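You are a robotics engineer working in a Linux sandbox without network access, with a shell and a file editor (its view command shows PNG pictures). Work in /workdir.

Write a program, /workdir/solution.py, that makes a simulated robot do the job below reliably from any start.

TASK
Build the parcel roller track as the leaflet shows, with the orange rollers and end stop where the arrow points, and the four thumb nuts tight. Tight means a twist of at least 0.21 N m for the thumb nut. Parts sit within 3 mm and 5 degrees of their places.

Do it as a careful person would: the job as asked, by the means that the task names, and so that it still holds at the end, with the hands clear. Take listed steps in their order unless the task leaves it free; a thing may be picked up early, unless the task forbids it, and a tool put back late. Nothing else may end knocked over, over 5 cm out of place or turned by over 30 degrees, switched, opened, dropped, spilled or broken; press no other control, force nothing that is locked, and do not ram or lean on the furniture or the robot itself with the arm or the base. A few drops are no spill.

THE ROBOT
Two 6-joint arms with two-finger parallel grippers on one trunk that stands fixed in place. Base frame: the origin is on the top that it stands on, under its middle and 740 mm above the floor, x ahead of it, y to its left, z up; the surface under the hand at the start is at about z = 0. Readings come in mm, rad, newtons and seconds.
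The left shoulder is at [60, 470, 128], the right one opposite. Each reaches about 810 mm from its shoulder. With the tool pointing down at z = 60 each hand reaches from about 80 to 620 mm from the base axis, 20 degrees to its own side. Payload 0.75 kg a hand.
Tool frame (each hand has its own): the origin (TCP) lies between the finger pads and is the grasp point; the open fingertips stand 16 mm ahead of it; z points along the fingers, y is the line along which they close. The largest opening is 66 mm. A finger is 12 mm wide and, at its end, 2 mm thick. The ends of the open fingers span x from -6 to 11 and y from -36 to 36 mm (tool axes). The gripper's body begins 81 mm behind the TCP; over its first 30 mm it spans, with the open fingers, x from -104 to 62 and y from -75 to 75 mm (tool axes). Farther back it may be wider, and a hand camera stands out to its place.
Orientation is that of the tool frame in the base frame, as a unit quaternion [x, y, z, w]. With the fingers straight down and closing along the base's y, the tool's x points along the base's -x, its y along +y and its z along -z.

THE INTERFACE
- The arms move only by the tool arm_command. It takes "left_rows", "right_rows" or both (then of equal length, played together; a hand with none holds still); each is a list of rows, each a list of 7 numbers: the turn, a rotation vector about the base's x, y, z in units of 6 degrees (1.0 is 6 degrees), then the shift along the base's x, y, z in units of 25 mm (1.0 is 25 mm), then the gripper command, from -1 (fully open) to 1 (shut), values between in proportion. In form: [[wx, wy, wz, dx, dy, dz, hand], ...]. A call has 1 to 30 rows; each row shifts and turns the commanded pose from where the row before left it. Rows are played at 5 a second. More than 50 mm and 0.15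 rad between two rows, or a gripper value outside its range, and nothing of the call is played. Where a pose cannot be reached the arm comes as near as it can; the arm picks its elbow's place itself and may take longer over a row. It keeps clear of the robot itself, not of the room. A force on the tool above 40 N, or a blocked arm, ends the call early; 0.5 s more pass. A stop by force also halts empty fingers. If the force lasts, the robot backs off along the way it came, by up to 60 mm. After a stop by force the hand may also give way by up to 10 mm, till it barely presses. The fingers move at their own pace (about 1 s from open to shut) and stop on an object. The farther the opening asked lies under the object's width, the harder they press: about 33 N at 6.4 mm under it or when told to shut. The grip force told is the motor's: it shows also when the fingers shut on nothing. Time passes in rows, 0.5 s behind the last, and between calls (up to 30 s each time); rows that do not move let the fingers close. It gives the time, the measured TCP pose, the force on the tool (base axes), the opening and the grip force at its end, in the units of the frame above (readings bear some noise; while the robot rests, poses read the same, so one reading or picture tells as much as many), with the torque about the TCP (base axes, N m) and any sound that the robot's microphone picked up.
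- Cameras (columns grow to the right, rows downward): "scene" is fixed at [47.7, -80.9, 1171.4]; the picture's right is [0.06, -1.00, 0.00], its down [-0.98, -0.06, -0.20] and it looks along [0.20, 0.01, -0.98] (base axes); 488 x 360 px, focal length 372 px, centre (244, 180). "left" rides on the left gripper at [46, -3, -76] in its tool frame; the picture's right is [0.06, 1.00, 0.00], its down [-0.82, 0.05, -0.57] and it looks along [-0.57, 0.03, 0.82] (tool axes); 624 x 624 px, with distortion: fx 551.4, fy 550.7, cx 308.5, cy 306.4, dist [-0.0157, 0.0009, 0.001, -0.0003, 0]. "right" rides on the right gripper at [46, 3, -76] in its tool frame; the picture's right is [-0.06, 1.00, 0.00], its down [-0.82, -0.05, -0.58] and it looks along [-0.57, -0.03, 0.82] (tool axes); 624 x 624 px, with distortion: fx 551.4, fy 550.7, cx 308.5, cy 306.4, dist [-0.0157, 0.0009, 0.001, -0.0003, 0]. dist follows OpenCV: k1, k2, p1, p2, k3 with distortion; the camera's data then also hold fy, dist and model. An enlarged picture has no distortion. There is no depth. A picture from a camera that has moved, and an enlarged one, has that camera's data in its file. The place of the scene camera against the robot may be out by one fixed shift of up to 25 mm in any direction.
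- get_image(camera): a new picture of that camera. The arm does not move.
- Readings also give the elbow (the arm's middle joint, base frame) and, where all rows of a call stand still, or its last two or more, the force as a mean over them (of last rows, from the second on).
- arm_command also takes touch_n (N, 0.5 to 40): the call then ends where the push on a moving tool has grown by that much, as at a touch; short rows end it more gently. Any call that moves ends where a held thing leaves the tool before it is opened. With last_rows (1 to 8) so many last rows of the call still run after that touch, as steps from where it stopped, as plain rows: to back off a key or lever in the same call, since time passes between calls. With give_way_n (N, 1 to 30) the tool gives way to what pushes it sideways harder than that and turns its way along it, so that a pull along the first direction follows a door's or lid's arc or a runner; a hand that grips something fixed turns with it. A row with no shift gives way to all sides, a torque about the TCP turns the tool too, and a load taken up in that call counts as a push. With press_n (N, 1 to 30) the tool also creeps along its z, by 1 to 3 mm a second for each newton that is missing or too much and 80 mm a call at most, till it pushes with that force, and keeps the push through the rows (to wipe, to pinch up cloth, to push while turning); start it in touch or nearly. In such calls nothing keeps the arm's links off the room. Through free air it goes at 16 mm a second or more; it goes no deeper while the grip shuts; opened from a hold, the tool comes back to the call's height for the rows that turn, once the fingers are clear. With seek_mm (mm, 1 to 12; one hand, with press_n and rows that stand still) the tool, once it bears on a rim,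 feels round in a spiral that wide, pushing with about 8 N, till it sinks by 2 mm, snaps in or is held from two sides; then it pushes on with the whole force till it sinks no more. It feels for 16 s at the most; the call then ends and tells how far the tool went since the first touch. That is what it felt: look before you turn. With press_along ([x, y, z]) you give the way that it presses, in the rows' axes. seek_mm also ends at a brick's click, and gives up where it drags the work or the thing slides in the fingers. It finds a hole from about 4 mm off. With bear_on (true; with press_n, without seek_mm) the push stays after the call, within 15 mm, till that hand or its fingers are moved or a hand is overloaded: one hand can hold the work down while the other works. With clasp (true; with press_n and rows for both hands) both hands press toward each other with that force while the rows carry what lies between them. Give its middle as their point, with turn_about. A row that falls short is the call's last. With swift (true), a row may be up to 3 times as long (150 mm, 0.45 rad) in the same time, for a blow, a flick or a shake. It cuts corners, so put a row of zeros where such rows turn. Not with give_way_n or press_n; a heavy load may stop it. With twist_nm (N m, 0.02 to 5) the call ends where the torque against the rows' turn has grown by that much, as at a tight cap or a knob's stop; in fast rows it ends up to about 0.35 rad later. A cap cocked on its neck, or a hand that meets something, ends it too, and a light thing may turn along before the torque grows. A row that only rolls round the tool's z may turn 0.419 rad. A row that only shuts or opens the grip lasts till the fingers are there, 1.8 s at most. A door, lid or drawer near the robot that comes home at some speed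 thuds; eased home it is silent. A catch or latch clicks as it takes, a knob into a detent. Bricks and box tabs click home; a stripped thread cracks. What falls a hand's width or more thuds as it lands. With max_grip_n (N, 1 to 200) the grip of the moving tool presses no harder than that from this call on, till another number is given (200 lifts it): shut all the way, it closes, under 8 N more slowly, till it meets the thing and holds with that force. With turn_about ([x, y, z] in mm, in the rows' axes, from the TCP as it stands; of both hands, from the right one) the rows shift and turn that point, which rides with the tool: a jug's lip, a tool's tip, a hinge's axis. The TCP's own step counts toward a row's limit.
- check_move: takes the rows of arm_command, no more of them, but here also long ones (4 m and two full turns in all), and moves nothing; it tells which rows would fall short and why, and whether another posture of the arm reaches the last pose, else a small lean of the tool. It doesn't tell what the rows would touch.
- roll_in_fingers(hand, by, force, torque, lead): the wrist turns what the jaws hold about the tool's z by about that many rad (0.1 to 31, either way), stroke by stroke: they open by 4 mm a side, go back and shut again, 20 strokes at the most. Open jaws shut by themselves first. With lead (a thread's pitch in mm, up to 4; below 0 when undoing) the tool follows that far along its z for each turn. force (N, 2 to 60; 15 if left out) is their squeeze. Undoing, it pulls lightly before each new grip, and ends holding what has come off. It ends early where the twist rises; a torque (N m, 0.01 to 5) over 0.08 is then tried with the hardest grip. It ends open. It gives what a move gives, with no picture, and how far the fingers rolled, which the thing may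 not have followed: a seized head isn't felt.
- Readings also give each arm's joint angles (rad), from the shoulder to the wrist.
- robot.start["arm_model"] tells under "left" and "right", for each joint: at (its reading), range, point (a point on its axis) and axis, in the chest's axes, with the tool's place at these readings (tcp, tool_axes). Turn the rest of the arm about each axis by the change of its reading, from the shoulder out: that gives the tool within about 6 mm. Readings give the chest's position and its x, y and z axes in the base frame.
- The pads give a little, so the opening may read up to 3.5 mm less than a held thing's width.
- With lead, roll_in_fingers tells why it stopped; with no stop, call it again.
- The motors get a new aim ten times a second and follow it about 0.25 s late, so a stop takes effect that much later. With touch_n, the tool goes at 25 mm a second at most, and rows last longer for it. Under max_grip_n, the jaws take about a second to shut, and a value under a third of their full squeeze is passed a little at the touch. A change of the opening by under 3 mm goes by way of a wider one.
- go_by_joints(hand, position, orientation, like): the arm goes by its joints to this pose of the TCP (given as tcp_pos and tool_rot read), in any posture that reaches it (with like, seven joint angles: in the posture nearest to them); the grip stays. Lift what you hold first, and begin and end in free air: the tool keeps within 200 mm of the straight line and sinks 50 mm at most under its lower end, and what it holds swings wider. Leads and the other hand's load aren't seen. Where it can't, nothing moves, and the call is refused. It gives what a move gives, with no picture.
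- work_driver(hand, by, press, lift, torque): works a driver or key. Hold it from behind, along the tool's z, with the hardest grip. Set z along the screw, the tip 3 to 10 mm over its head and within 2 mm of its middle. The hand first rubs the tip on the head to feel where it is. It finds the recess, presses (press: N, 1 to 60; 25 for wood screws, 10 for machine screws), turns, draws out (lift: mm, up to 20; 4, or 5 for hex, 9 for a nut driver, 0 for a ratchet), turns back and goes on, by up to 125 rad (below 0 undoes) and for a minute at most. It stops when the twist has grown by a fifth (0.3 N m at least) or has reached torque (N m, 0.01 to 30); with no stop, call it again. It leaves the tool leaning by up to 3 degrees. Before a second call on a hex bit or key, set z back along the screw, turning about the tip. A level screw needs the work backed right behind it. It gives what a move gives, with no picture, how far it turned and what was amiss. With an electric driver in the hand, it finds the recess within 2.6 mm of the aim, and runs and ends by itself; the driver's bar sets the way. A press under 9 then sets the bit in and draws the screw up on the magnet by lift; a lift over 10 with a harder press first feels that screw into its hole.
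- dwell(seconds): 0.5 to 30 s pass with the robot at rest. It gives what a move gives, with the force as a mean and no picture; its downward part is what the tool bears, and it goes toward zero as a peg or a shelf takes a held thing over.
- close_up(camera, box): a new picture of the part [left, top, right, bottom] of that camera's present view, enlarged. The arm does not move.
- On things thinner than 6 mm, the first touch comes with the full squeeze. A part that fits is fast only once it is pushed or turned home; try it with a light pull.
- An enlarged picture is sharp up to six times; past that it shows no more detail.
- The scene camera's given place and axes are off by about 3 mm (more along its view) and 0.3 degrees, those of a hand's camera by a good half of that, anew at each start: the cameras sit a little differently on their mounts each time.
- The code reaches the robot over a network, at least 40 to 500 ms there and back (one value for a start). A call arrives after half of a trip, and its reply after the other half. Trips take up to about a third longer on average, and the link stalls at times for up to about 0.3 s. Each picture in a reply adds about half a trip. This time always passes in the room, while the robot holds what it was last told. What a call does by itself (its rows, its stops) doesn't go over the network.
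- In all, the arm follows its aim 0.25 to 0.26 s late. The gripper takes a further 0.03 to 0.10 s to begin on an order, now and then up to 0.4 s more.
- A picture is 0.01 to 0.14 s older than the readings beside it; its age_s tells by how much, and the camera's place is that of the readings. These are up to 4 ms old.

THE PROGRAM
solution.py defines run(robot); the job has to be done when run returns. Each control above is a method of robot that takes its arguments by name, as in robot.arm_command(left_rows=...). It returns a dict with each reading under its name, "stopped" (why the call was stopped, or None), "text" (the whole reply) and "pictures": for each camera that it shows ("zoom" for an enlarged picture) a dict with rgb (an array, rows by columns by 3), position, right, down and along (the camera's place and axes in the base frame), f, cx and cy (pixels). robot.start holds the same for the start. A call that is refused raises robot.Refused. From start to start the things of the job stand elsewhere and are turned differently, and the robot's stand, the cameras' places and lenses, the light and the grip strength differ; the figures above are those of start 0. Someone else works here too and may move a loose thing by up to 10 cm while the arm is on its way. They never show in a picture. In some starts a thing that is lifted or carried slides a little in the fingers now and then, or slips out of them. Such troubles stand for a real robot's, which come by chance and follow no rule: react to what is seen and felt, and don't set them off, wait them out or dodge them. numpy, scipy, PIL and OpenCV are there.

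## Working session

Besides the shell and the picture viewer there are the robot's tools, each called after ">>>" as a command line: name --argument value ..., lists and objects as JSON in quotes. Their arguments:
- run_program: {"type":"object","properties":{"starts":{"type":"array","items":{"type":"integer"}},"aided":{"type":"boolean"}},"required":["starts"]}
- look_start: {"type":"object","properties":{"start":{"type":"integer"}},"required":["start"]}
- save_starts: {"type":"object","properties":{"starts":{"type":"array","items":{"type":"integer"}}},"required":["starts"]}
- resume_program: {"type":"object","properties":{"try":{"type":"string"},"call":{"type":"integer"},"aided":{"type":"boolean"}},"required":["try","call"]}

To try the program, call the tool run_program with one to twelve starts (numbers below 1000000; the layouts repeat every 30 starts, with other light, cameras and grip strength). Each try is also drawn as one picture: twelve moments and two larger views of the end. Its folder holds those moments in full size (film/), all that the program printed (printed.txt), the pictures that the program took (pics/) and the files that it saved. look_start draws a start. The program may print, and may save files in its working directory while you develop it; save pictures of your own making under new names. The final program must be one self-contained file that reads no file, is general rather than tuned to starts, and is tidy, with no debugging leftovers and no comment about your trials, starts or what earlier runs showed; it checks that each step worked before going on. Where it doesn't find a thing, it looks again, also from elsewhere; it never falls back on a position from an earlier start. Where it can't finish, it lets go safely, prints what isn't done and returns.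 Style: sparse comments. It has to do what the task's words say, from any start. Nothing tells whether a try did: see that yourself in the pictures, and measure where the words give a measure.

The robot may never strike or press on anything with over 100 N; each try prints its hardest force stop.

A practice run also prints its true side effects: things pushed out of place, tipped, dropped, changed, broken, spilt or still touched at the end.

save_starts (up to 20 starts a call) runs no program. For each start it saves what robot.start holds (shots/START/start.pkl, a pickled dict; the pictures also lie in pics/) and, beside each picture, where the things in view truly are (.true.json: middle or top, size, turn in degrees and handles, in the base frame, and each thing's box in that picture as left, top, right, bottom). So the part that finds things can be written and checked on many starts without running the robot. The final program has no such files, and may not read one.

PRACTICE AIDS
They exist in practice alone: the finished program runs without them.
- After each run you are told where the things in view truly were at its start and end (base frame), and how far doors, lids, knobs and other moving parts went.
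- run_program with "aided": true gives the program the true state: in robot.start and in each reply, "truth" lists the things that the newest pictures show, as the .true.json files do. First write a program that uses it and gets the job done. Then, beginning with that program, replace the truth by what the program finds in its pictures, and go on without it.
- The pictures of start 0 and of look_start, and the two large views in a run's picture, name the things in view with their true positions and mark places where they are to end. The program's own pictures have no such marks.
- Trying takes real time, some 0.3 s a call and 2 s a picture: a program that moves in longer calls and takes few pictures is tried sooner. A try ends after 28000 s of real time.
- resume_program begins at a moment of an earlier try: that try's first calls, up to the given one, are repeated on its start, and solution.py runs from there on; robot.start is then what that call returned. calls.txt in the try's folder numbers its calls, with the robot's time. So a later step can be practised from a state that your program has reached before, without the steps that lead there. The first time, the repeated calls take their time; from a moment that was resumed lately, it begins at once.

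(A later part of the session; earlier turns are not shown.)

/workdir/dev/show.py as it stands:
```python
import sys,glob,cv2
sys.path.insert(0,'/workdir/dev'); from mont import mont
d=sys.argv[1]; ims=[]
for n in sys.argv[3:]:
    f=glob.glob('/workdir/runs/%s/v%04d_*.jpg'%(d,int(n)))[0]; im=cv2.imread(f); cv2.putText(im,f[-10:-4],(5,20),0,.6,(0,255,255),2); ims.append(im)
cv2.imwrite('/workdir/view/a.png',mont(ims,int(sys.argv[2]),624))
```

```bash
cd /workdir; sort -k2 -n /tmp/mem.txt | tail -1; sort -k3 -n /tmp/mem.txt | tail -1; dev/b.sh 026
```

```text
23:12:06 1495 1.43
23:18:36 1093 2.90
## 026_start1 == orange call 786 t 1247 lost ['orange']
59:   [79] arm_command stopped=stopped in row 7 (right hand): the force on the tool passed its limit at 42 N (the readings are from after the stop) | 
60:Trying again: the right arm stopped in row 7 (right hand): the force on the tool passed its limit at 42 N (the readings are from after the stop); t
320:Trying again: the orange is not to be seen in its place
342:Trying again: a orange is not to be found
364:Trying again: a orange is not to be found
386:Trying again: a orange is not to be found
408:Trying again: a orange is not to be found
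430:Trying again: a orange is not to be found
452:Trying again: a orange is not to be found
467:sol.Trouble: a orange is not to be found
469:END call 861 t 1367.0 cpu 96 MB 225
## 026_start2 == rail call 63 t 173 lost []
40:Trying again: no free way for the right arm
43:Trying again: no free way for the right arm
45:Trying again: no free way for the right arm
47:Trying again: no free way for the right arm
49:Trying again: no free way for the right arm
51:Trying again: no free way for the right arm
53:Trying again: no free way for the right arm
58:sol.Trouble: no free way for the right arm
84:sol.Trouble: no free way for the right arm
86:END call 64 t 182.1 cpu 75 MB 244
## 026_start3 == nut call 989 t 1706 lost []
66:Trying again: the rail is not where it was
331:   [420] arm_command stopped=stopped in row 8 (right hand): the force on the tool passed its limit at 40 N (the readings are from after the stop) 
332:Trying again: the right arm stopped in row 8 (right hand): the force on the tool passed its limit at 40 N (the readings are from after the stop); 
386:  pick stop right at [491. -11.] cost 14.9 tilt 30 -> ('relay', array([350.,  10.]))
624:   [849] arm_command stopped=stopped in row 9 (right hand): the force on the tool passed its limit at 40 N (the readings are from after the stop) 
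625:Trying again: the right arm stopped in row 9 (right hand): the force on the tool passed its limit at 40 N (the readings are from after the stop); 
685:   thread False z 82.9 [-1.1 -0.4 -2.4]
692:   thread False z 83.5 [-1.8 -1.5 -2.2]
702:   thread False z 85.5 [-1.4 -1.8 -1.2]
712:   thread False z 84.3 [-1.1 -0.6 -1.9]
714:Trying again: the nut does not go in
760:END call 1083 t 1895.8 cpu 80 MB 244
## 026_start4 == nut call 916 t 1637 lost []
386:  pick spacer right at [ 434. -138.] cost 6.6 tilt 0 -> ('relay', array([110., -65.]))
454:   thread False z 82.2 [-0.2 -0.7 -2.8]
617:  pick nut left at [488. 145.] cost 7.8 tilt 0 -> ('relay', array([110., -65.]))
663:   thread False z 84.7 [-0.4 -0.5 -2.7]
718:END call 1052 t 1913.4 cpu 103 MB 227
## 026_start5 == steel call 276 t 475 lost []
97:Trying again: the steel is not where it was
217:Trying again: no arm can bring a steel to its place
220:Trying again: no arm can bring a steel to its place
222:Trying again: no arm can bring a steel to its place
224:Trying again: no arm can bring a steel to its place
226:Trying again: no arm can bring a steel to its place
228:Trying again: no arm can bring a steel to its place
243:sol.Trouble: no arm can bring a steel to its place
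245:END call 276 t 475.1 cpu 115 MB 232
## 026_start6 == nut call 963 t 1431 lost []
34:Trying again: the rail is not where it was
378:Trying again: the stop is not to be seen in the fingers
427:Trying again: the spacer is not to be seen in its place
515:   thread False z 60.3 [-0.8 -1.1 -2.4]
527:   thread False z 63.0 [-1.6 -1.  -2.3]
540:   thread False z 61.6 [-0.5  0.1 -2.7]
554:   thread False z 61.5 [-1.1 -1.  -2.1]
556:Trying again: the nut does not go in
567:   thread False z 63.7 [ 1.   0.2 -3. ]
576:   thread False z 63.9 [ 0.7  0.  -2.9]
587:   thread False z 61.6 [ 0.7  0.8 -3.1]
596:   thread False z 62.1 [ 0.1 -0.8 -3. ]
598:Trying again: the nut does not go in
606:   thread False z 61.3 [-0.2 -0.4 -2.9]
615:   thread False z 63.4 [-0.6 -0.8 -1.7]
622:   thread False z 63.3 [ 0.1 -1.2 -1.5]
634:   thread False z 61.8 [ 0.4 -1.3 -2.8]
636:Trying again: the nut does not go in
649:   thread False z 62.6 [-0.2 -0.6 -1.3]
659:   thread False z 62.2 [-0.3 -1.  -2.4]
669:   thread False z 62.2 [-0.8  0.  -3.3]
678:   thread False z 62.7 [ 0.1 -0.4 -2. ]
680:Trying again: the nut does not go in
694:   thread False z 62.4 [-0.1 -1.  -2.8]
701:   thread False z 62.2 [ 0.8  0.7 -3.5]
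710:   thread False z 62.7 [-0.2 -0.8 -2.4]
719:   thread False z 63.3 [-1.2 -0.1 -2. ]
721:Trying again: the nut does not go in
729:   thread False z 62.1 [-1.3 -1.  -1.4]
740:   thread False z 62.9 [-0.2 -0.3 -2.7]
747:   thread False z 62.8 [ 1.  -1.  -2.8]
758:   thread False z 62.7 [-0.5 -1.2 -2.5]
760:Trying again: the nut does not go in
768:   thread False z 62.8 [-0.6 -0.6 -1.7]
775:   thread False z 62.1 [-1.2 -1.  -2.2]
786:   thread False z 62.6 [-0.5 -0.7 -2.5]
793:   thread False z 62.2 [-0.3 -1.2 -1.8]
795:Trying again: the nut does not go in
813:sol.Trouble: the nut does not go in
815:END call 1003 t 1504.8 cpu 114 MB 243
## 026_start7 == steel call 289 t 435 lost ['bar']
34:Trying again: the rail is not where it was
65:   [88] arm_command stopped=stopped in row 8 (left hand): the force on the tool passed its limit at 40 N (the readings are from after the stop) | 
66:Trying again: the left arm stopped in row 8 (left hand): the force on the tool passed its limit at 40 N (the readings are from after the stop); the
227:Trying again: no arm can bring a steel to its place
230:Trying again: no arm can bring a steel to its place
232:Trying again: no arm can bring a steel to its place
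234:Trying again: no arm can bring a steel to its place
236:Trying again: no arm can bring a steel to its place
238:Trying again: no arm can bring a steel to its place
240:Trying again: no arm can bring a steel to its place
255:sol.Trouble: no arm can bring a steel to its place
257:END call 289 t 435.4 cpu 129 MB 249
## 026_start8 == nut call 946 t 1405 lost []
448:   thread False z 81.6 [-1.8 -1.2 -1.9]
546:  pick nut left at [442. -18.] cost 9.6 tilt 20 -> ('relay', array([125.,  40.]))
620:  pick nut left at [385.  -3.] cost 8.3 tilt 10 -> ('relay', array([125.,  10.]))
648:Trying again: no free way for the right arm
651:Trying again: no free way for the right arm
653:Trying again: no free way for the right arm
655:Trying again: no free way for the right arm
657:Trying again: no free way for the right arm
659:Trying again: no free way for the right arm
661:Trying again: no free way for the right arm
666:sol.Trouble: no free way for the right arm
692:sol.Trouble: no free way for the right arm
694:END call 947 t 1410.4 cpu 137 MB 223
```

```bash
cd /workdir; sed -n '44,70p;292,322p' runs/026_start1/log.txt | cut -c1-190
```

```text
      g64 z111.1 e[-0.1   0.25  0.87] r[0.12 0.06 0.01] f[ 1.  6. -0.]
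   v66 r sh0.74 bed(202.5 78.0 -95.45) rail 332:0.79 slid[ 0.18  0.6  -0.83 -0.18 -0.06  0.19] sd[0.76 0.34 0.42 0.52 0.11 0.14] low:
   v65 l sh0.82 bed(202.5 77.9 -95.42) rail 180:0.71 slid[ 0.22  0.63 -0.85 -0.11 -0.05  0.19] sd[0.37 0.29 0.23 0.42 0.08 0.11] low:
      g67 z107.6 e[-0.07 -0.08  1.88] r[ 0.28  0.06 -0.04] f[ 2.  9. -1.]
      g68 z104.6 e[-0.15 -0.44 -1.73] r[-0.23  0.15 -0.06] f[-1. -0.  0.]
      g69 z104.6 e[0.52 0.75 2.24] r[ 0.48 -0.08 -0.07] f[ 1.  4. -3.]
      g70 z104.6 e[0.37 0.84 0.8 ] r[ 0.07 -0.08 -0.07] f[-0. -4. -2.]
      g71 z104.6 e[-0.31  0.6  -0.25] r[ 0.07  0.1  -0.1 ] f[ 1.  7. -1.]
      g72 z104.6 e[-0.3   0.41 -0.36] r[ 0.04  0.1  -0.1 ] f[ 1.  7. -1.]
      g73 z95.1 e[-0.28 -0.6  -2.53] r[ 0.18  0.08 -0.12] f[-0. -0. -1.]
   v75 r sh0.74 bed(202.6 77.9 -95.44) rail 333:0.79 slid[ 0.23  0.64 -0.91 -0.07 -0.03  0.16] sd[0.65 0.34 0.37 0.55 0.13 0.15] low:
   v74 l sh0.78 bed(202.6 77.8 -95.41) rail 189:0.60 slid[ 0.25  0.62 -0.89 -0.09 -0.01  0.16] sd[0.31 0.27 0.21 0.42 0.08 0.11] low:
      g76 z83.2 e[-0.2   0.14  3.61] r[ 0.11  0.08 -0.04] f[ 0. -1. 10.]
      g77 z74.0 e[-0.24  0.12 12.66] r[ 0.76 -0.05 -0.03] f[-2. -8. 19.]
      g78 z64.8 e[-0.35 -0.03 21.75] r[ 1.34 -0.31 -0.04] f[ -3. -20.  32.]
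   [79] arm_command stopped=stopped in row 7 (right hand): the force on the tool passed its limit at 42 N (the readings are from after the stop) | 
Trying again: the right arm stopped in row 7 (right hand): the force on the tool passed its limit at 42 N (the readings are from after the stop); the commanded pose is now the measured one
      g80 z125.0 e[ 0.19  0.42 -6.08] r[-1.  -0.  -0.3] f[-0.  1. -4.]
== rail call 80 t 153 lost []
      g85 z118.2 e[-0.07 -2.   -1.75] r[-0.51  0.17  0.11] f[ 1.  1. -1.]
      g87 z111.2 e[-0.38 -1.41 -0.53] r[-0.24  0.09  0.15] f[ 0.  1. -1.]
      g88 z111.2 e[-0.22 -0.04  0.9 ] r[0.09 0.05 0.15] f[-1. -6. -3.]
   v90 r sh0.72 bed(202.6 77.8 -95.43) rail 332:0.78 slid[-0.82  0.65  0.02 -0.    1.93 -0.01] sd[0.64 0.33 0.35 0.52 0.12 0.15] low:
   v89 l sh0.84 bed(202.7 78.0 -95.42) rail 183:0.74 slid[-0.89  0.66  0.18  0.02  2.01 -0.02] sd[0.32 0.29 0.21 0.43 0.08 0.1 ] low:
      g91 z106.6 e[ 0.19 -0.57  4.63] r[-0.07 -0.08  0.03] f[ 1.  7. -2.]
      g92 z106.6 e[ 0.23 -0.69 -2.66] r[-0.04 -0.06 -0.02] f[ 0. -0.  0.]
      g93 z106.6 e[ 0.24 -0.85 -1.03] r[-0.27 -0.05 -0.06] f[-1. -6. -2.]
      g368 z88.7 e[ 0.53  0.57 -0.12] r[0.04 0.03 0.25] f[-0.  1.  2.]
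   v369 r sh0.82 bed(203.0 78.0 -95.48) orange 102:0.94 low:bed0.49
      g371 z57.9 e[ 0.72 -0.77 -0.92] r[-0.17 -0.06 -0.29] f[ 0. -0.  2.]
   v372 r sh0.84 bed(202.3 61.6 -95.03) orange 127:0.92 low:
      g373 z37.7 e[-0.14 -1.01 -1.25] r[-0.25  0.05 -0.1 ] f[1. 1. 3.]
      g374 z31.7 e[ 0.18 -0.04  0.35] r[0.04 0.02 0.22] f[ 0. -0.  2.]
      g376 z96.5 e[ 1.21  1.35 -0.84] r[-0.05 -0.06 -0.34] f[ 0. -0. -3.]
   v377 r sh0.67 bed(202.1 61.8 -94.96) orange 113:0.97 slid[-0.61  0.55  0.24 -0.04  0.19 -0.23] sd[1.1  1.43 0.81 0.07 0.62 0.34] low:rai0.19
      g382 z72.8 e[ 1.22 -0.46 -0.61] r[ 0.04 -0.04  0.01] f[0. 1. 2.]
      g384 z65.8 e[1.09 0.73 0.71] r[ 0.04 -0.02  0.01] f[1. 0. 1.]
   v386 r sh0.53 bed(201.4 61.9 -94.99) orange 112:0.96 slid[-1.03  0.53  0.54 -0.04  0.18 -0.19] sd[1.16 0.94 0.81 0.07 0.63 0.39] low:bed0.00 ora0.00
   v385 l sh0.26 bed(201.4 61.6 -95.02) orange 116:0.80 slid[-0.97  0.52  0.4  -0.04  0.01 -0.18] sd[0.65 0.74 0.25 0.07 0.17 0.34] low:bed0.12 rai0.02 rai0.02 ora0.00 ste0.02
      g387 z62.1 e[ 0.7  -0.26 -0.19] r[ 0.01 -0.2   0.2 ] f[0. 1. 2.]
      g388 z59.1 e[ 0.28 -0.55 -0.3 ] r[-0.   -0.2  -0.26] f[0. 1. 1.]
      g389 z59.1 e[-1.05 -0.36 -1.23] r[-0.05  0.21 -0.07] f[-1. -4. -1.]
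      g390 z59.1 e[-0.15 -0.65 -0.77] r[-0.21  0.13 -0.08] f[-1. -0. -2.]
      g391 z59.1 e[-0.08 -0.54 -0.22] r[-0.16  0.11 -0.08] f[ 0.  2. -2.]
      g392 z49.6 e[0.46 0.84 1.68] r[-0.06 -0.01 -0.14] f[ 0. -0.  9.]
   v394 r sh0.49 bed(201.5 62.0 -95.00) orange 112:0.97 slid[-1.36  0.51  0.7  -0.04 -0.03 -0.18] sd[1.16 0.67 0.81 0.07 0.68 0.36] low:bed0.00 rai0.42 ora0.00
   v393 l sh0.25 bed(201.5 62.0 -94.97) orange 122:0.74 slid[-0.94  0.49  0.38 -0.04 -0.02 -0.18] sd[0.68 0.59 0.26 0.07 0.19 0.34] low:bed0.10 rai0.01 rai0.02 ora0.00 ste0.00
      g395 z43.3 e[0.4  0.86 7.75] r[ 0.39 -0.1  -0.02] f[-2. -4. 18.]
      g396 z40.6 e[ 0.73  1.47 10.33] r[ 0.8  -0.23 -0.03] f[ -4. -11.  27.]
      g397 z40.6 e[ 0.88  2.05 10.13] r[ 1.03 -0.29 -0.03] f[ -3. -10.  30.]
      g398 z40.6 e[ 0.98  2.57 10.16] r[ 1.35 -0.38 -0.07] f[ -3. -10.  34.]
      g400 z62.6 e[ -0.13  -1.57 -12.61] r[-0.98  0.33 -0.05] f[-0.  0. -3.]
   v402 r sh0.08 bed(201.5 61.9 -94.97) orange 142:0.00 off[-0.27  0.08 -0.    0.   -0.    0.08] low:bed0.00 rai0.00 ora0.00 ora0.00
   v406 r sh0.64 bed(203.0 77.7 -95.46) orange 84:0.00 off[-0.27  0.08 -0.    0.   -0.    0.08] low:ora0.00 ste0.47
   v409 r sh0.65 bed(203.0 77.8 -95.46) orange 61:0.00 off[-0.27  0.08 -0.    0.   -0.    0.08] low:ora0.00
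Trying again: the orange is not to be seen in its place
== orange call 409 t 638 lost ['orange']
   v413 r sh0.58 bed(203.0 77.8 -95.45)  low:ste0.17
```

```bash
cd /workdir; python3 dev/show.py 026_start1 3 372 385 386 74 75 406
```

```text
(no output)
```

View /workdir/view/a.png

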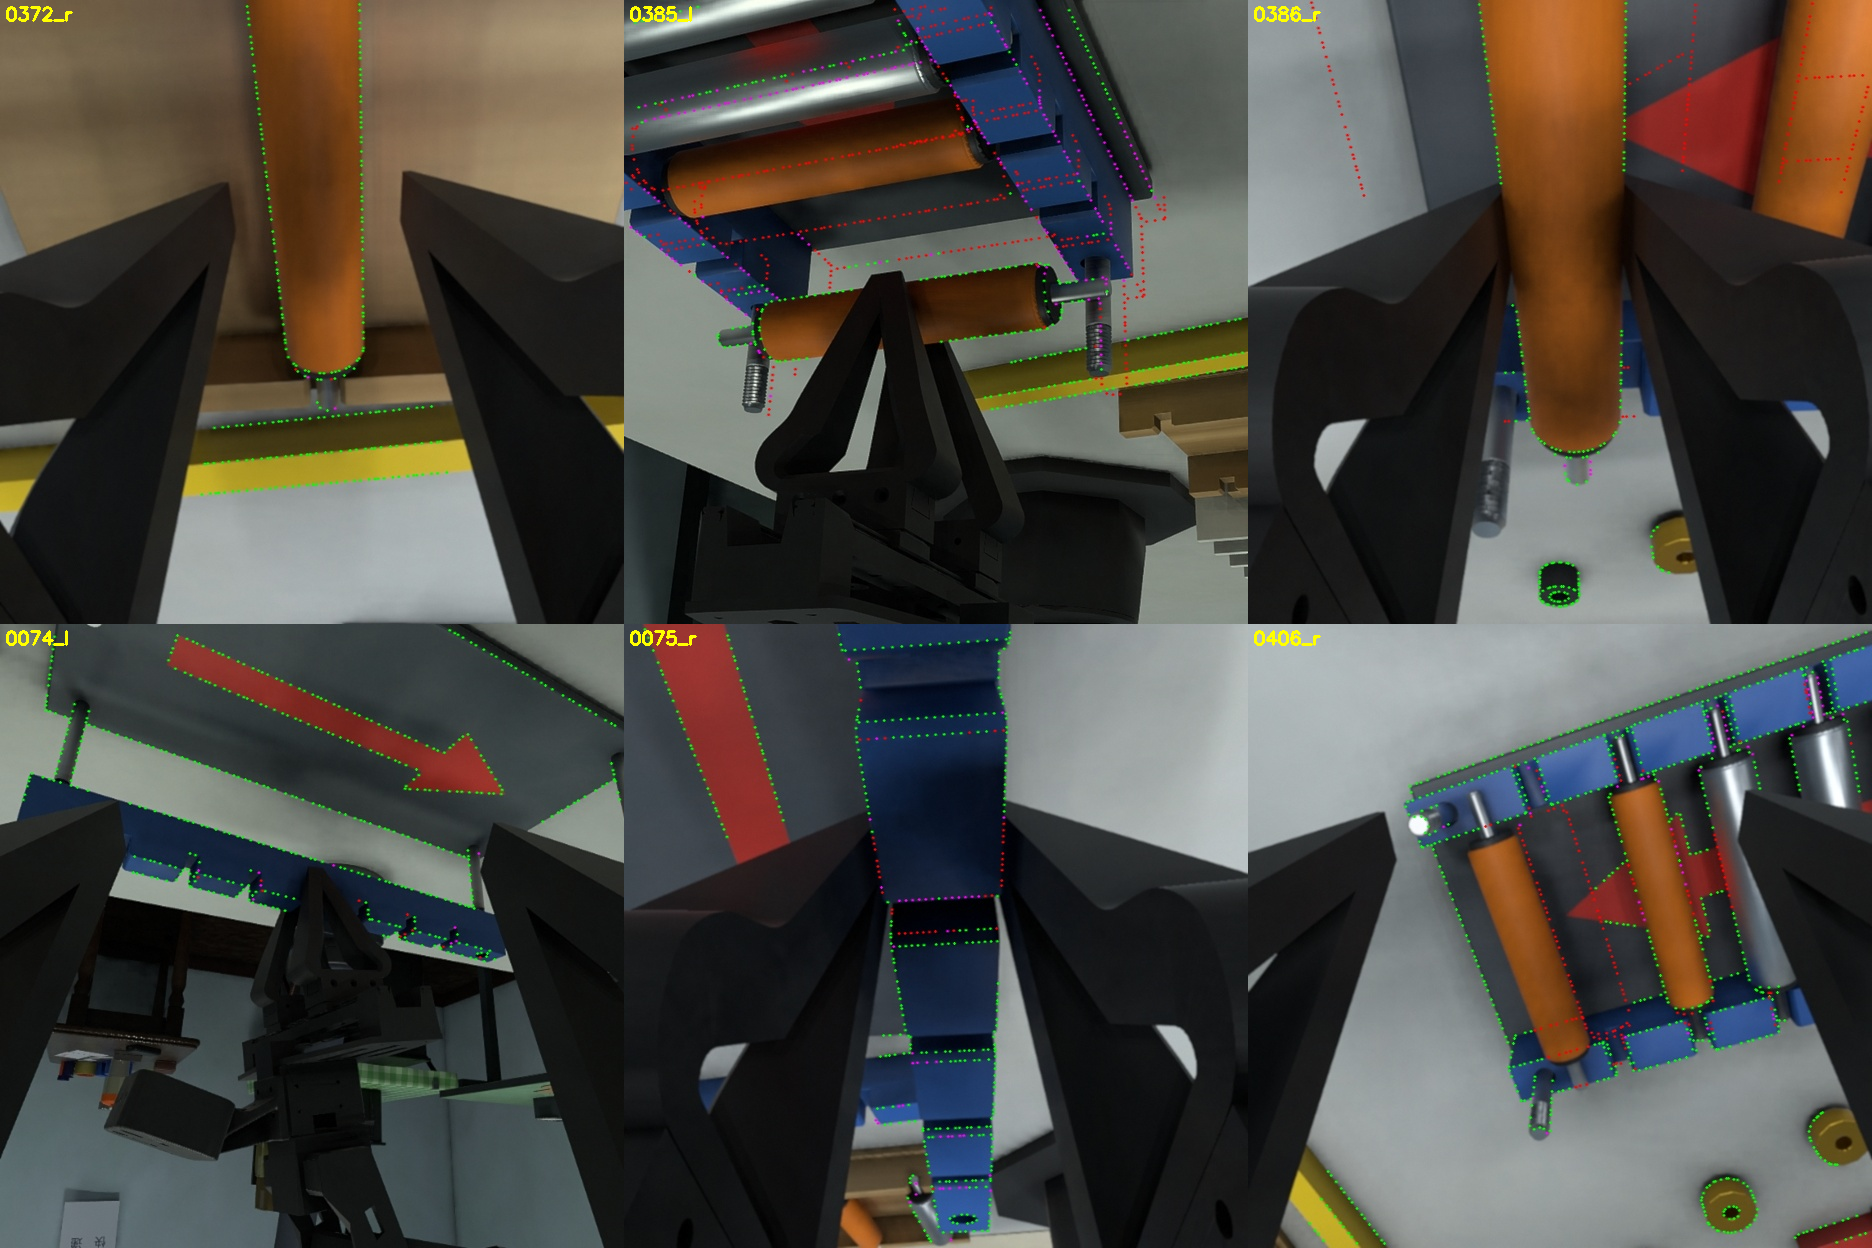

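```bash
cd /workdir; sed -n '50,82p' runs/026_start7/log.txt | cut -c1-170; echo; sed -n '318,345p;612,630p' runs/026_start3/log.txt | cut -c1-170; sed -n '70,92p' runs/026_start1/log.txt | cut -c1-170
```

```text
      g73 z107.7 e[-0.72  0.85 -2.26] r[ 0.09  0.33 -0.11] f[ 2. -2. -3.]
      g74 z107.7 e[-0.83  0.5  -1.62] r[ 0.32 -0.11 -0.06] f[-3.  4. -4.]
      g75 z107.7 e[ 0.18 -0.99  3.1 ] r[-0.08 -0.38 -0.16] f[-4.  5. -2.]
      g76 z107.7 e[-0.69 -1.01  0.73] r[-0.26  0.12  0.15] f[-0. -1. -0.]
      g77 z107.7 e[ 0.28  0.17 -0.19] r[ 0.02 -0.03  0.2 ] f[ 2. -2. -2.]
   v79 l sh0.79 bed(307.8 37.8 -93.76) rail 257:0.88 slid[-0.1  -0.92  0.33  0.46 -0.03  0.02] sd[0.4  0.32 0.34 0.54 0.17 0.11] low:
   v78 r sh0.74 bed(307.8 37.8 -93.75) rail 221:0.66 slid[-0.05 -0.83  0.39  0.62  0.03  0.02] sd[0.26 0.26 0.2  0.41 0.09 0.09] low:
      g80 z105.2 e[-0.06  0.28 -0.29] r[ 0.15  0.04 -0.01] f[ 6. -8. -2.]
      g81 z102.2 e[0.16 0.25 0.73] r[0.08 0.03 0.01] f[ 4. -7. -1.]
      g82 z92.7 e[ 0.65 -0.13 -0.08] r[-0.11 -0.01  0.01] f[-0. -0.  0.]
   v84 l sh0.73 bed(307.8 37.8 -93.76) rail 259:0.84 slid[-0.14 -1.03  0.4   0.2   0.11  0.01] sd[0.8  0.33 0.34 0.56 0.17 0.17] low:
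   v83 r sh0.75 bed(307.9 37.9 -93.75) rail 231:0.74 slid[-0.07 -0.91  0.4   0.45  0.13  0.02] sd[0.3  0.26 0.2  0.41 0.09 0.1 ] low:
      g85 z82.8 e[0.36 0.03 1.66] r[ 0.   -0.11 -0.  ] f[ 6. -8. -0.]
      g86 z73.2 e[ 0.51  0.16 11.22] r[-0.6  -0.46  0.04] f[-3.  2. 20.]
      g87 z63.6 e[ 0.53  0.23 20.61] r[-1.29 -0.87  0.05] f[-6. 10. 29.]
   [88] arm_command stopped=stopped in row 8 (left hand): the force on the tool passed its limit at 40 N (the readings are from after the stop) | 
Trying again: the left arm stopped in row 8 (left hand): the force on the tool passed its limit at 40 N (the readings are from after the stop); the commanded pose is now 
      g89 z125.0 e[-0.57  0.78 -3.16] r[0.56 0.4  0.05] f[-0. -0. -4.]
== rail call 89 t 155 lost ['steel']
      g92 z115.7 e[0.84 0.17 1.59] r[0.13 0.02 0.15] f[ 6. -8. -0.]
      g94 z108.7 e[-0.27  0.46 -1.75] r[ 0.12  0.08 -0.19] f[ 2. -1. -1.]
   v96 l sh0.54 bed(307.8 37.9 -93.77) rail 258:0.51 slid[-1.19 -0.43  0.86  0.13  1.2  -0.05] sd[0.86 0.42 0.57 0.75 0.36 0.21] low:rai0.42
   v95 r sh0.73 bed(307.8 37.9 -93.74) rail 214:0.69 slid[-2.11 -1.03  4.11 -0.26  1.8  -0.04] sd[0.3  0.29 0.21 0.44 0.09 0.1 ] low:
      g97 z101.6 e[-0.65  0.49 -0.19] r[0.21 0.16 0.24] f[ 4. -8. -0.]
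      g98 z101.6 e[-0.69  0.45 -0.15] r[ 0.15  0.14 -0.35] f[ 0. -0. -3.]
      g99 z101.6 e[-0.4   0.14  0.13] r[ 0.04  0.06 -0.04] f[-1.  1. -2.]
      g100 z98.6 e[-0.2  -0.09 -2.18] r[ 0.03  0.05 -0.02] f[ 0. -1. -1.]
      g101 z98.6 e[-0.43  0.18  1.01] r[ 0.22  0.07 -0.07] f[ 0.  0. -4.]
      g102 z89.1 e[-0.65  0.53 -2.33] r[ 0.16  0.1  -0.01] f[ 0. -1. -0.]
   v104 l sh0.72 bed(307.6 37.9 -93.75) rail 287:0.83 slid[-2.15 -1.14  4.15 -0.5   1.8  -0.05] sd[0.82 0.33 0.33 0.56 0.16 0.17] low:
   v103 r sh0.76 bed(307.8 38.0 -93.75) rail 222:0.80 slid[-2.09 -0.95  4.09 -0.18  1.8  -0.05] sd[0.3  0.26 0.2  0.41 0.09 0.1 ] low:
      g105 z77.8 e[0.36 0.31 4.96] r[-0.09 -0.11 -0.01] f[ 4. -7. -1.]
      g106 z68.4 e[-0.44  0.23 -3.64] r[0.12 0.28 0.16] f[ 1. -1.  1.]

   v406 l sh0.56 bed(228.0 8.9 96.30) bar 143:0.92 slid[ 0.96  0.88  0.31 -0.21  0.07 -0.16] sd[0.93 0.28 0.25 0.6  0.1  0.14] low:bed0.24 rai0.29
      g408 z104.5 e[1.1  0.19 3.78] r[ 0.03 -0.13  0.05] f[ 2.  3. -1.]
      g409 z104.5 e[ 1.07  1.03 -0.58] r[ 0.23 -0.18 -0.04] f[0. 1. 1.]
      g410 z104.5 e[-0.24 -1.01 -3.07] r[-0.44  0.24 -0.03] f[ 0.  2. -2.]
      g411 z101.5 e[ 0.4   0.7  -0.31] r[ 0.16 -0.01 -0.11] f[ 2.  5. -0.]
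      g412 z101.5 e[ 0.2   0.35 -0.13] r[ 0.07 -0.07  0.34] f[ 2.  4. -2.]
      g413 z101.5 e[-0.14 -0.12 -0.09] r[-0.03  0.05  0.05] f[ 2.  5. -0.]
      g414 z92.0 e[-0.23 -1.14 -3.44] r[-0.33  0.25 -0.06] f[-0.  2.  0.]
   v416 r sh0.82 bed(227.9 8.8 96.30) bar 139:0.98 slid[ 0.92  0.87  0.15 -0.19 -0.   -0.18] sd[1.59 0.38 0.74 1.2  0.29 0.17] low:
   v415 l sh0.53 bed(227.9 8.8 96.32) bar 153:0.79 slid[ 0.83  0.93  0.28  0.04  0.05 -0.19] sd[0.45 0.28 0.24 0.65 0.09 0.14] low:bed0.18 rai0.29
      g417 z80.2 e[ 0.12 -0.02  3.52] r[ 0.29  0.01 -0.16] f[2. 4. 2.]
      g418 z72.1 e[ 0.08  0.45 11.7 ] r[ 0.54 -0.21 -0.13] f[-3. -7. 17.]
      g419 z64.0 e[-0.02  0.81 19.11] r[ 1.37 -0.47 -0.04] f[ -8. -17.  32.]
   [420] arm_command stopped=stopped in row 8 (right hand): the force on the tool passed its limit at 40 N (the readings are from after the stop) | 
Trying again: the right arm stopped in row 8 (right hand): the force on the tool passed its limit at 40 N (the readings are from after the stop); the commanded pose is no
      g421 z125.0 e[ 0.72 -0.34 -1.89] r[-0.33 -0.04 -0.13] f[ 0.  1. -3.]
== bar call 421 t 701 lost []
      g424 z115.0 e[-0.65 -0.06  0.25] r[-0.02  0.17  0.09] f[ 3.  6. -1.]
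      g426 z108.0 e[-0.21  0.17 -0.89] r[-0.2   0.24 -0.06] f[ 1. -0.  2.]
   v428 r sh0.82 bed(228.0 8.8 96.32) bar 142:0.96 slid[ 0.62  0.85  0.63  0.05  1.41 -0.27] sd[1.16 0.34 0.63 0.97 0.25 0.19] low:
   v427 l sh0.49 bed(227.9 8.7 96.34) bar 145:0.45 slid[ 0.63  0.95  1.24  0.25  1.65 -0.29] sd[0.83 0.28 0.25 0.6  0.1  0.13] low:bed0.42 rai0.30 bar0.45 ora0.42
      g429 z103.2 e[-0.06  0.18  1.06] r[-0.24 -0.18  0.18] f[ 3.  6. -0.]
      g430 z100.2 e[ 0.2  -0.2   1.89] r[0.18 0.18 0.15] f[-1.  1. -0.]
      g431 z100.2 e[-0.62 -0.33 -0.93] r[0.05 0.02 0.09] f[1. 1. 0.]
      g432 z100.2 e[-0.75 -0.06 -0.39] r[-0.15  0.14  0.15] f[-2. -5. -1.]
      g433 z100.2 e[-0.35 -0.25  0.25] r[-0.13  0.11 -0.31] f[ 2.  4. -1.]
      g434 z100.2 e[-0.16 -0.01 -0.1 ] r[-0.02 -0.12  0.11] f[ 1.  4. -1.]
      g435 z90.7 e[-0.01  0.2   0.55] r[ 0.31 -0.19 -0.  ] f[0. 1. 1.]
      g832 z19.0 e[-0.32  0.63  0.46] r[0.15 0.08 0.17] f[1. 0. 1.]
      g833 z19.0 e[-1.    0.17 -0.57] r[ 0.03  0.2  -0.19] f[ 2.  2. -0.]
      g834 z19.0 e[-0.67 -0.07 -0.35] r[-0.08  0.12  0.24] f[ 1.  1. -1.]
      g835 z19.0 e[-0.17 -0.15  0.17] r[-0.05 -0.   -0.03] f[-0.  2. -2.]
      g837 z84.6 e[-0.42 -0.09  2.3 ] r[ 0.25 -0.12  0.26] f[ 1.  1. -3.]
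   v838 r sh0.57 bed(228.2 8.8 96.24) nut 71:0.81 slid[ 0.44  0.73 -0.43  0.11 -0.01  0.04] sd[1.09 0.7  0.9  1.3  1.26 1.23] low:
      g842 z113.4 e[ 0.3   0.46 -0.08] r[-0.18 -0.2  -0.16] f[ 0. -0.  2.]
      g844 z106.4 e[ 0.21 -0.98  0.12] r[-0.13 -0.12  0.33] f[0. 1. 2.]
   v846 r sh0.75 bed(228.1 9.0 96.32) nut 78:0.65 slid[ 0.35  0.91 -0.4  -0.01 -0.14  0.12] sd[0.73 0.43 0.93 1.42 1.34 1.28] low:
   v845 l sh0.62 bed(228.2 9.0 96.32) nut 23:0.50 slid[ 0.76  0.87 -1.04  0.03 -0.3   0.14] sd[0.34 0.42 0.34 1.35 1.21 1.26] low:bar0.45
      g847 z103.6 e[-0.08 -0.82  1.88] r[ 0.24  0.09 -0.27] f[ 0.  0. -0.]
      g848 z100.6 e[-0.24 -0.19 -0.5 ] r[ 0.09 -0.09  0.09] f[0. 0. 0.]
   [849] arm_command stopped=stopped in row 9 (right hand): the force on the tool passed its limit at 40 N (the readings are from after the stop) | 
Trying again: the right arm stopped in row 9 (right hand): the force on the tool passed its limit at 40 N (the readings are from after the stop); the commanded pose is no
      g850 z125.0 e[ 0.42 -0.2  -0.4 ] r[-0.19 -0.03  0.12] f[-0.  1. -3.]
== nut call 850 t 1440 lost []
      g852 z114.1 e[ 0.16 -0.55 -0.77] r[-0.12 -0.25  0.33] f[ 1. -0.  1.]
      g853 z107.1 e[ 0.4  -0.05  0.38] r[-0.13 -0.18  0.27] f[-0.  1.  1.]
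   v855 r sh0.75 bed(228.4 9.3 96.37) nut 77:0.72 slid[ 0.74  0.95 -0.93  0.03 -0.4   0.19] sd[0.63 0.43 0.77 1.46 1.32 1.3 ] low:
      g93 z106.6 e[ 0.24 -0.85 -1.03] r[-0.27 -0.05 -0.06] f[-1. -6. -2.]
      g94 z103.6 e[ 0.11 -0.24 -2.35] r[-0.22 -0.08 -0.04] f[-1. -2. -2.]
      g95 z103.6 e[ 0.16 -0.23  0.28] r[-0.27  0.15  0.12] f[-1.  2. -4.]
      g96 z94.1 e[ 0.17 -0.4  -1.4 ] r[-0.09  0.09  0.08] f[0. 1. 0.]
   v98 r sh0.73 bed(202.6 78.1 -95.42) rail 328:0.77 slid[-0.98  0.67  0.28  0.02  2.03 -0.02] sd[0.63 0.35 0.36 0.58 0.12 0.15] low:
   v97 l sh0.83 bed(202.7 78.0 -95.41) rail 188:0.72 slid[-0.96  0.61  0.27 -0.04  2.05 -0.03] sd[0.3  0.28 0.2  0.43 0.08 0.1 ] low:
      g99 z83.1 e[-0.06 -1.01 -0.63] r[-0.35  0.04  0.03] f[-1.  0.  0.]
      g100 z73.7 e[ 0.01 -0.03  0.92] r[-0.05  0.    0.  ] f[ 0.  1. -1.]
      g101 z64.3 e[ 0.03 -0.33  0.11] r[-0.01  0.01 -0.05] f[ 1.  1. -0.]
      g102 z54.9 e[-0.25 -1.54 -0.65] r[-0.02 -0.   -0.06] f[0. 1. 0.]
      g103 z45.5 e[ 0.03 -0.13 -0.86] r[ 0.08 -0.04 -0.07] f[0. 1. 0.]
      g104 z36.0 e[ 0.03 -0.18 -0.14] r[-0.02 -0.04  0.12] f[ 0.  0. -0.]
      g105 z33.3 e[-0.08  0.02 -0.1 ] r[ 0.02 -0.05  0.11] f[0. 0. 9.]
      g107 z117.8 e[-0.08 -1.23  4.75] r[ 0.23 -0.08 -0.11] f[ 0.  1. -2.]
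   v109 r sh0.79 bed(202.7 78.4 -95.41) rail 187:0.78 off[ 0.61  0.3   0.2  -0.   -0.04  0.11] low:ora0.48
== rail call 109 t 197 lost []
  pick rail left at [317. 287.] cost 2.6 tilt 0 -> [ 0. 60. 10.]
      g111 z79.0 e[-0.61 -0.18  0.85] r[ 0.23  0.3  -0.02] f[0. 0. 2.]
   v112 l sh0.82 bed(202.6 78.3 -95.40) rail 293:0.87 low:
      g114 z54.0 e[-2.68  1.48 -0.44] r[ 0.17  0.03 -0.15] f[ 0. -1.  2.]
   v115 l sh0.79 bed(202.6 78.2 -95.40) rail 333:0.85 low:
      g116 z54.0 e[-0.56  0.29  0.87] r[-0.02  0.1   0.17] f[-3.  1. -0.]
      g117 z28.0 e[-0.66  0.52 -1.23] r[0.13 0.32 0.  ] f[-0. -1.  2.]
```

```bash
cd /workdir; sed -n '27,39p' runs/026_start6/log.txt | cut -c1-170; sed -n '26,38p' runs/026_start7/log.txt | cut -c1-170; sed -n '61,70p' runs/026_start3/log.txt | cut -c1-170;  sed -n '91,101p' runs/026_start5/log.txt | cut -c1-170; sed -n '368,382p;420,432p;490,516p' runs/026_start6/log.txt | cut -c1-170
```

```text
   v39 r sh0.81 bed(292.2 3.2 -88.16)  low:
   v41 r sh0.80 bed(292.2 3.2 -88.16)  low:ora0.43
   v10 s sh0.78 bed(292.2 3.2 -88.15)  low:ora0.38 ste0.45 ste0.43
== rail call 42 t 92 lost ['nut']
  pick rail left at [276. 226.] cost 3.4 tilt 10 -> [ 0. 60. 10.]
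      g44 z80.2 e[0.37 0.05 0.56] r[ 0.05  0.2  -0.06] f[ 0. -1.  1.]
   v45 l sh0.43 bed(292.2 3.4 -88.18) rail 235:0.00 low:rai0.00
Trying again: the rail is not where it was
      g46 z125.0 e[ 0.82  0.01 -0.4 ] r[-0.   -0.27  0.19] f[ 1.  0. -2.]
== rail call 46 t 103 lost ['rail', 'nut']
   v49 l sh0.65 bed(292.5 3.3 -88.21)  low:
  pick rail left at [189. 266.] cost 3.4 tilt 10 -> [ 0. 60. 10.]
      g51 z80.2 e[ 1.1   0.85 -0.62] r[ 0.39  0.14 -0.14] f[ 1. -1.  2.]
   v43 r sh0.77 bed(306.8 37.9 -93.73)  low:
   v45 r sh0.76 bed(306.7 37.9 -93.72)  low:
   v47 r sh0.81 bed(306.7 37.9 -93.72)  low:
   v16 s sh0.85 bed(306.6 37.9 -93.73)  low:ste0.45
== rail call 48 t 94 lost ['steel']
  pick rail left at [278. 235.] cost 3.7 tilt 0 -> [ 0. 60. 10.]
      g51 z79.0 e[ 0.02  0.04 -0.31] r[ 0.06 -0.08  0.01] f[-1.  0.  2.]
   v52 l sh0.50 bed(307.5 37.6 -93.77) rail 270:0.00 low:rai0.00 nut0.50
Trying again: the rail is not where it was
      g53 z125.0 e[-0.62 -0.27 -0.27] r[ 0.02  0.1  -0.37] f[ 0. -0. -3.]
== rail call 53 t 106 lost ['steel']
  pick rail left at [314. 249.] cost 4.4 tilt 0 -> [ 0. 60. 10.]
      g55 z79.0 e[ 0.92 -0.02 -0.3 ] r[-0.01 -0.11  0.42] f[-0. -0.  2.]
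   v83 l sh0.85 bed(227.7 8.4 96.30) rail 221:0.89 off[-0.03 -0.38  0.19  0.01 -0.09 -0.02] low:
== rail call 83 t 162 lost []
  pick rail right at [ 352. -223.] cost 2.6 tilt 0 -> [ 0. 60. 10.]
      g86 z79.0 e[-0.35 -0.34 -0.51] r[-0.12 -0.1  -0.2 ] f[-0.  1.  2.]
   v87 r sh0.35 bed(227.8 8.4 96.30) rail 289:0.00 low:rai0.00
Trying again: the rail is not where it was
      g88 z125.0 e[-0.19  0.03  0.61] r[ 0.13 -0.24 -0.16] f[ 0.  0. -2.]
== rail call 88 t 178 lost []
  pick rail right at [ 414. -231.] cost 3.0 tilt 0 -> [ 0. 60. 10.]
      g90 z79.0 e[ 0.   -0.    0.34] r[-0.13  0.05  0.14] f[1. 0. 2.]
      g122 z116.1 e[0.82 1.35 3.51] r[ 0.37 -0.18  0.07] f[-0.  2. -3.]
   v124 r sh0.86 bed(287.8 41.7 92.95) rail 216:0.85 off[ 0.66 -0.01  0.21  0.   -0.07 -0.02] low:ste0.07
== steel call 124 t 228 lost []
  pick steel left at [185. 413.] cost 8.0 tilt 20 -> [-72.   0.  33.]
      g128 z75.3 e[ 0.77 -2.78 11.63] r[ 0.04 -0.01 -0.14] f[-0. -1.  2.]
   v129 l sh0.55 bed(287.8 41.7 92.96) steel 138:0.00 low:ste0.00
Trying again: the steel is not where it was
      g130 z125.0 e[ 0.29 -1.34  7.63] r[0.28 0.6  0.12] f[-0. -1. -2.]
== steel call 130 t 244 lost []
  pick steel left at [261. 397.] cost 2.8 tilt 0 -> [-36.   0.  33.]
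      g132 z88.6 e[-0.7  -1.    5.02] r[0.25 0.65 0.08] f[ 1. -1.  2.]
   v477 r sh0.67 bed(292.1 3.5 -88.16) stop 69:1.00 low:nut0.03
      g479 z50.4 e[-1.    2.53 -1.51] r[0.05 0.01 0.21] f[1. 1. 1.]
   v480 r sh0.47 bed(292.1 3.5 -88.16) stop 86:0.48 low:sto0.48
      g481 z50.4 e[-1.27  1.8  -1.25] r[-0.28  0.27 -0.12] f[ 6.  7. -1.]
      g482 z50.4 e[-0.43  1.81  2.15] r[-0.01 -0.59  0.25] f[ 6.  6. -2.]
      g483 z50.4 e[-0.5   0.69 -0.2 ] r[ 0.05 -0.25  0.11] f[0. 2. 2.]
      g484 z29.4 e[ 0.92 -0.3   1.84] r[ 0.2  -0.17 -0.04] f[1. 0. 1.]
      g485 z23.4 e[-0.13 -0.5   1.58] r[-0.03 -0.02 -0.19] f[ 1. -1.  2.]
      g487 z89.5 e[-0.5  -0.87 -1.24] r[-0.26 -0.    0.03] f[ 2.  0. -3.]
   v488 r sh0.32 bed(292.1 3.5 -88.16) stop 94:0.42 slid[ 1.45 -0.53 -0.83  0.02  0.28 -0.19] sd[0.89 0.42 0.55 0.69 0.23 0.18] low:sto0.42
Trying again: the stop is not to be seen in the fingers
      g489 z125.0 e[-1.04  0.35 -0.78] r[ 0.01 -0.14  0.14] f[ 0. -1. -2.]
== stop call 489 t 701 lost ['nut']
      g491 z118.4 e[-0.15 -0.68 -0.8 ] r[-0.1   0.03 -0.14] f[0. 0. 1.]
      g493 z111.4 e[ 0.15 -0.01  0.45] r[-0.21 -0.04 -0.06] f[-0. -0.  1.]
      g537 z83.6 e[-0.11 -0.8   0.6 ] r[-0.14 -0.02  0.17] f[ 1. -1.  2.]
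      g538 z77.3 e[ 0.2  -1.12  0.8 ] r[-0.1  -0.02  0.13] f[-0. -0.  2.]
      g539 z74.6 e[-0.56  0.01 -0.94] r[-0.05  0.07  0.18] f[ 1. -2.  2.]
      g541 z112.4 e[-0.11  0.08  1.05] r[-0.05 -0.12 -0.02] f[-0.  1. -3.]
   v543 l sh0.25 bed(290.8 39.9 -88.18) spacer 62:0.02 off[ 0.  0. -0. -0. -0. -0.] low:bed0.05 rai0.00 bar0.10 ora0.17 ora0.02 ste0.09 ste0.22 ste0.34 ste0.48 spa0.02
   v546 l sh0.32 bed(290.7 39.8 -88.18) spacer 48:0.00 off[ 0.  0. -0. -0. -0. -0.] low:bed0.08 rai0.02 rai0.14 bar0.17 ste0.01 ste0.39 ste0.32 ste0.40 ste0.25 spa0.00
   v549 l sh0.30 bed(290.7 39.8 -88.15) spacer 46:0.02 off[ 0.  0. -0. -0. -0. -0.] low:bed0.01 rai0.17 rai0.07 bar0.22 bar0.24 ora0.01 ste0.01 ste0.24 ste0.27 ste0.37 st
Trying again: the spacer is not to be seen in its place
== spacer call 549 t 777 lost ['nut', 'spacer']
   v552 l sh0.00 bed(290.7 39.8 -88.15)  low:
   v555 l sh0.00 bed(290.7 39.8 -88.15)  low:
   v570 l sh0.37 bed(290.7 39.7 -88.14)  low:bed0.05 rai0.09 ora0.00 ste0.02 ste0.24 ste0.16 ste0.31 ste0.39
   v573 l sh0.47 bed(290.7 39.8 -88.15)  low:bed0.05 rai0.23 rai0.17 sto0.00 ora0.32 ora0.00 ste0.00 ste0.37 ste0.31
      g657 z78.2 e[ 0.02 -0.75  3.43] r[-0.45 -0.27 -0.04] f[ 1. -1. 12.]
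      g658 z75.5 e[-0.29  0.16  0.24] r[-0.15 -0.04  0.08] f[-0.  0.  5.]
      g660 z113.2 e[ 0.26 -0.47 -1.13] r[0.19 0.17 0.07] f[-0.  0. -3.]
   v662 l sh0.58 bed(292.0 3.4 -88.24) spacer 62:0.87 off[-0.3  -0.29  0.11  0.1  -0.74  0.  ] low:bed0.43 ora0.35 ste0.34
== nut call 662 t 934 lost []
  pick nut right at [421. -82.] cost 3.8 tilt 0 -> [142. -60.  68.]
      g665 z76.0 e[-0.15  0.41 -0.32] r[-0.3   0.26  0.06] f[-1. -1.  2.]
   v666 r sh0.57 bed(291.0 35.9 -88.25) nut 66:0.71 low:rai0.38
      g668 z39.0 e[-0.6  -1.21  1.61] r[ 0.07 -0.2   0.22] f[1. 0. 2.]
   v669 r sh0.67 bed(291.1 35.9 -88.23) nut 81:0.72 low:
      g670 z39.0 e[ 0.83  0.27 -0.69] r[-0.13 -0.02  0.  ] f[-3. -4.  1.]
      g671 z25.0 e[1.76 1.08 0.58] r[-0.08 -0.04 -0.02] f[1. 0. 1.]
      g672 z19.0 e[1.04 1.31 1.23] r[ 0.19 -0.19 -0.01] f[2. 1. 1.]
      g673 z19.0 e[-0.35 -0.12 -1.48] r[ 0.07 -0.07  0.01] f[ 5.  6. -1.]
      g675 z82.7 e[-0.1  -0.04 -1.5 ] r[-0.04  0.01  0.02] f[-0.  1. -2.]
   v676 r sh0.59 bed(291.0 35.9 -88.23) nut 80:0.82 slid[ 1.62 -0.66  1.93  0.06  0.07  0.07] sd[0.73 0.39 0.79 1.24 1.21 1.18] low:rai0.30
      g680 z111.1 e[-1.16 -0.34 -1.03] r[ 0.1  -0.04  0.13] f[1. 0. 1.]
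      g682 z104.1 e[-0.32  0.27 -0.04] r[ 0.1  -0.03  0.04] f[0. 0. 1.]
   v684 r sh0.25 bed(291.0 37.0 -88.23) nut 81:0.53 slid[ 1.63 -0.59  1.9   0.01 -0.04  0.16] sd[0.78 0.79 0.83 1.34 1.29 1.21] low:rai0.05 bar0.19 sto0.00 ora0.01
   v683 l sh0.17 bed(291.0 37.0 -88.22) nut 40:0.80 slid[ 2.39 -0.57  1.25 -0.13 -2.75  0.36] sd[0.69 0.81 0.44 1.7  1.76 1.97] low:bed0.03 sto0.00
      g685 z101.4 e[0.84 0.6  1.08] r[0.14 0.18 0.06] f[ 3.  4. -2.]
      g686 z98.4 e[-0.72  0.1   1.17] r[-0.05 -0.17 -0.02] f[0. 0. 1.]
      g687 z98.4 e[-1.01 -0.05  0.38] r[-0.09 -0.16 -0.  ] f[-0.  1.  1.]
      g688 z98.4 e[-0.58  1.03  0.53] r[ 0.33 -0.15  0.14] f[-1. -2. -1.]
      g689 z98.4 e[-0.21  0.16  0.25] r[-0.1   0.08  0.23] f[-1. -3. -1.]
   thread False z 60.3 [-0.8 -1.1 -2.4]
      g692 z107.9 e[0.69 2.14 4.18] r[ 0.64 -0.2  -0.16] f[ 0.  1. -3.]
```

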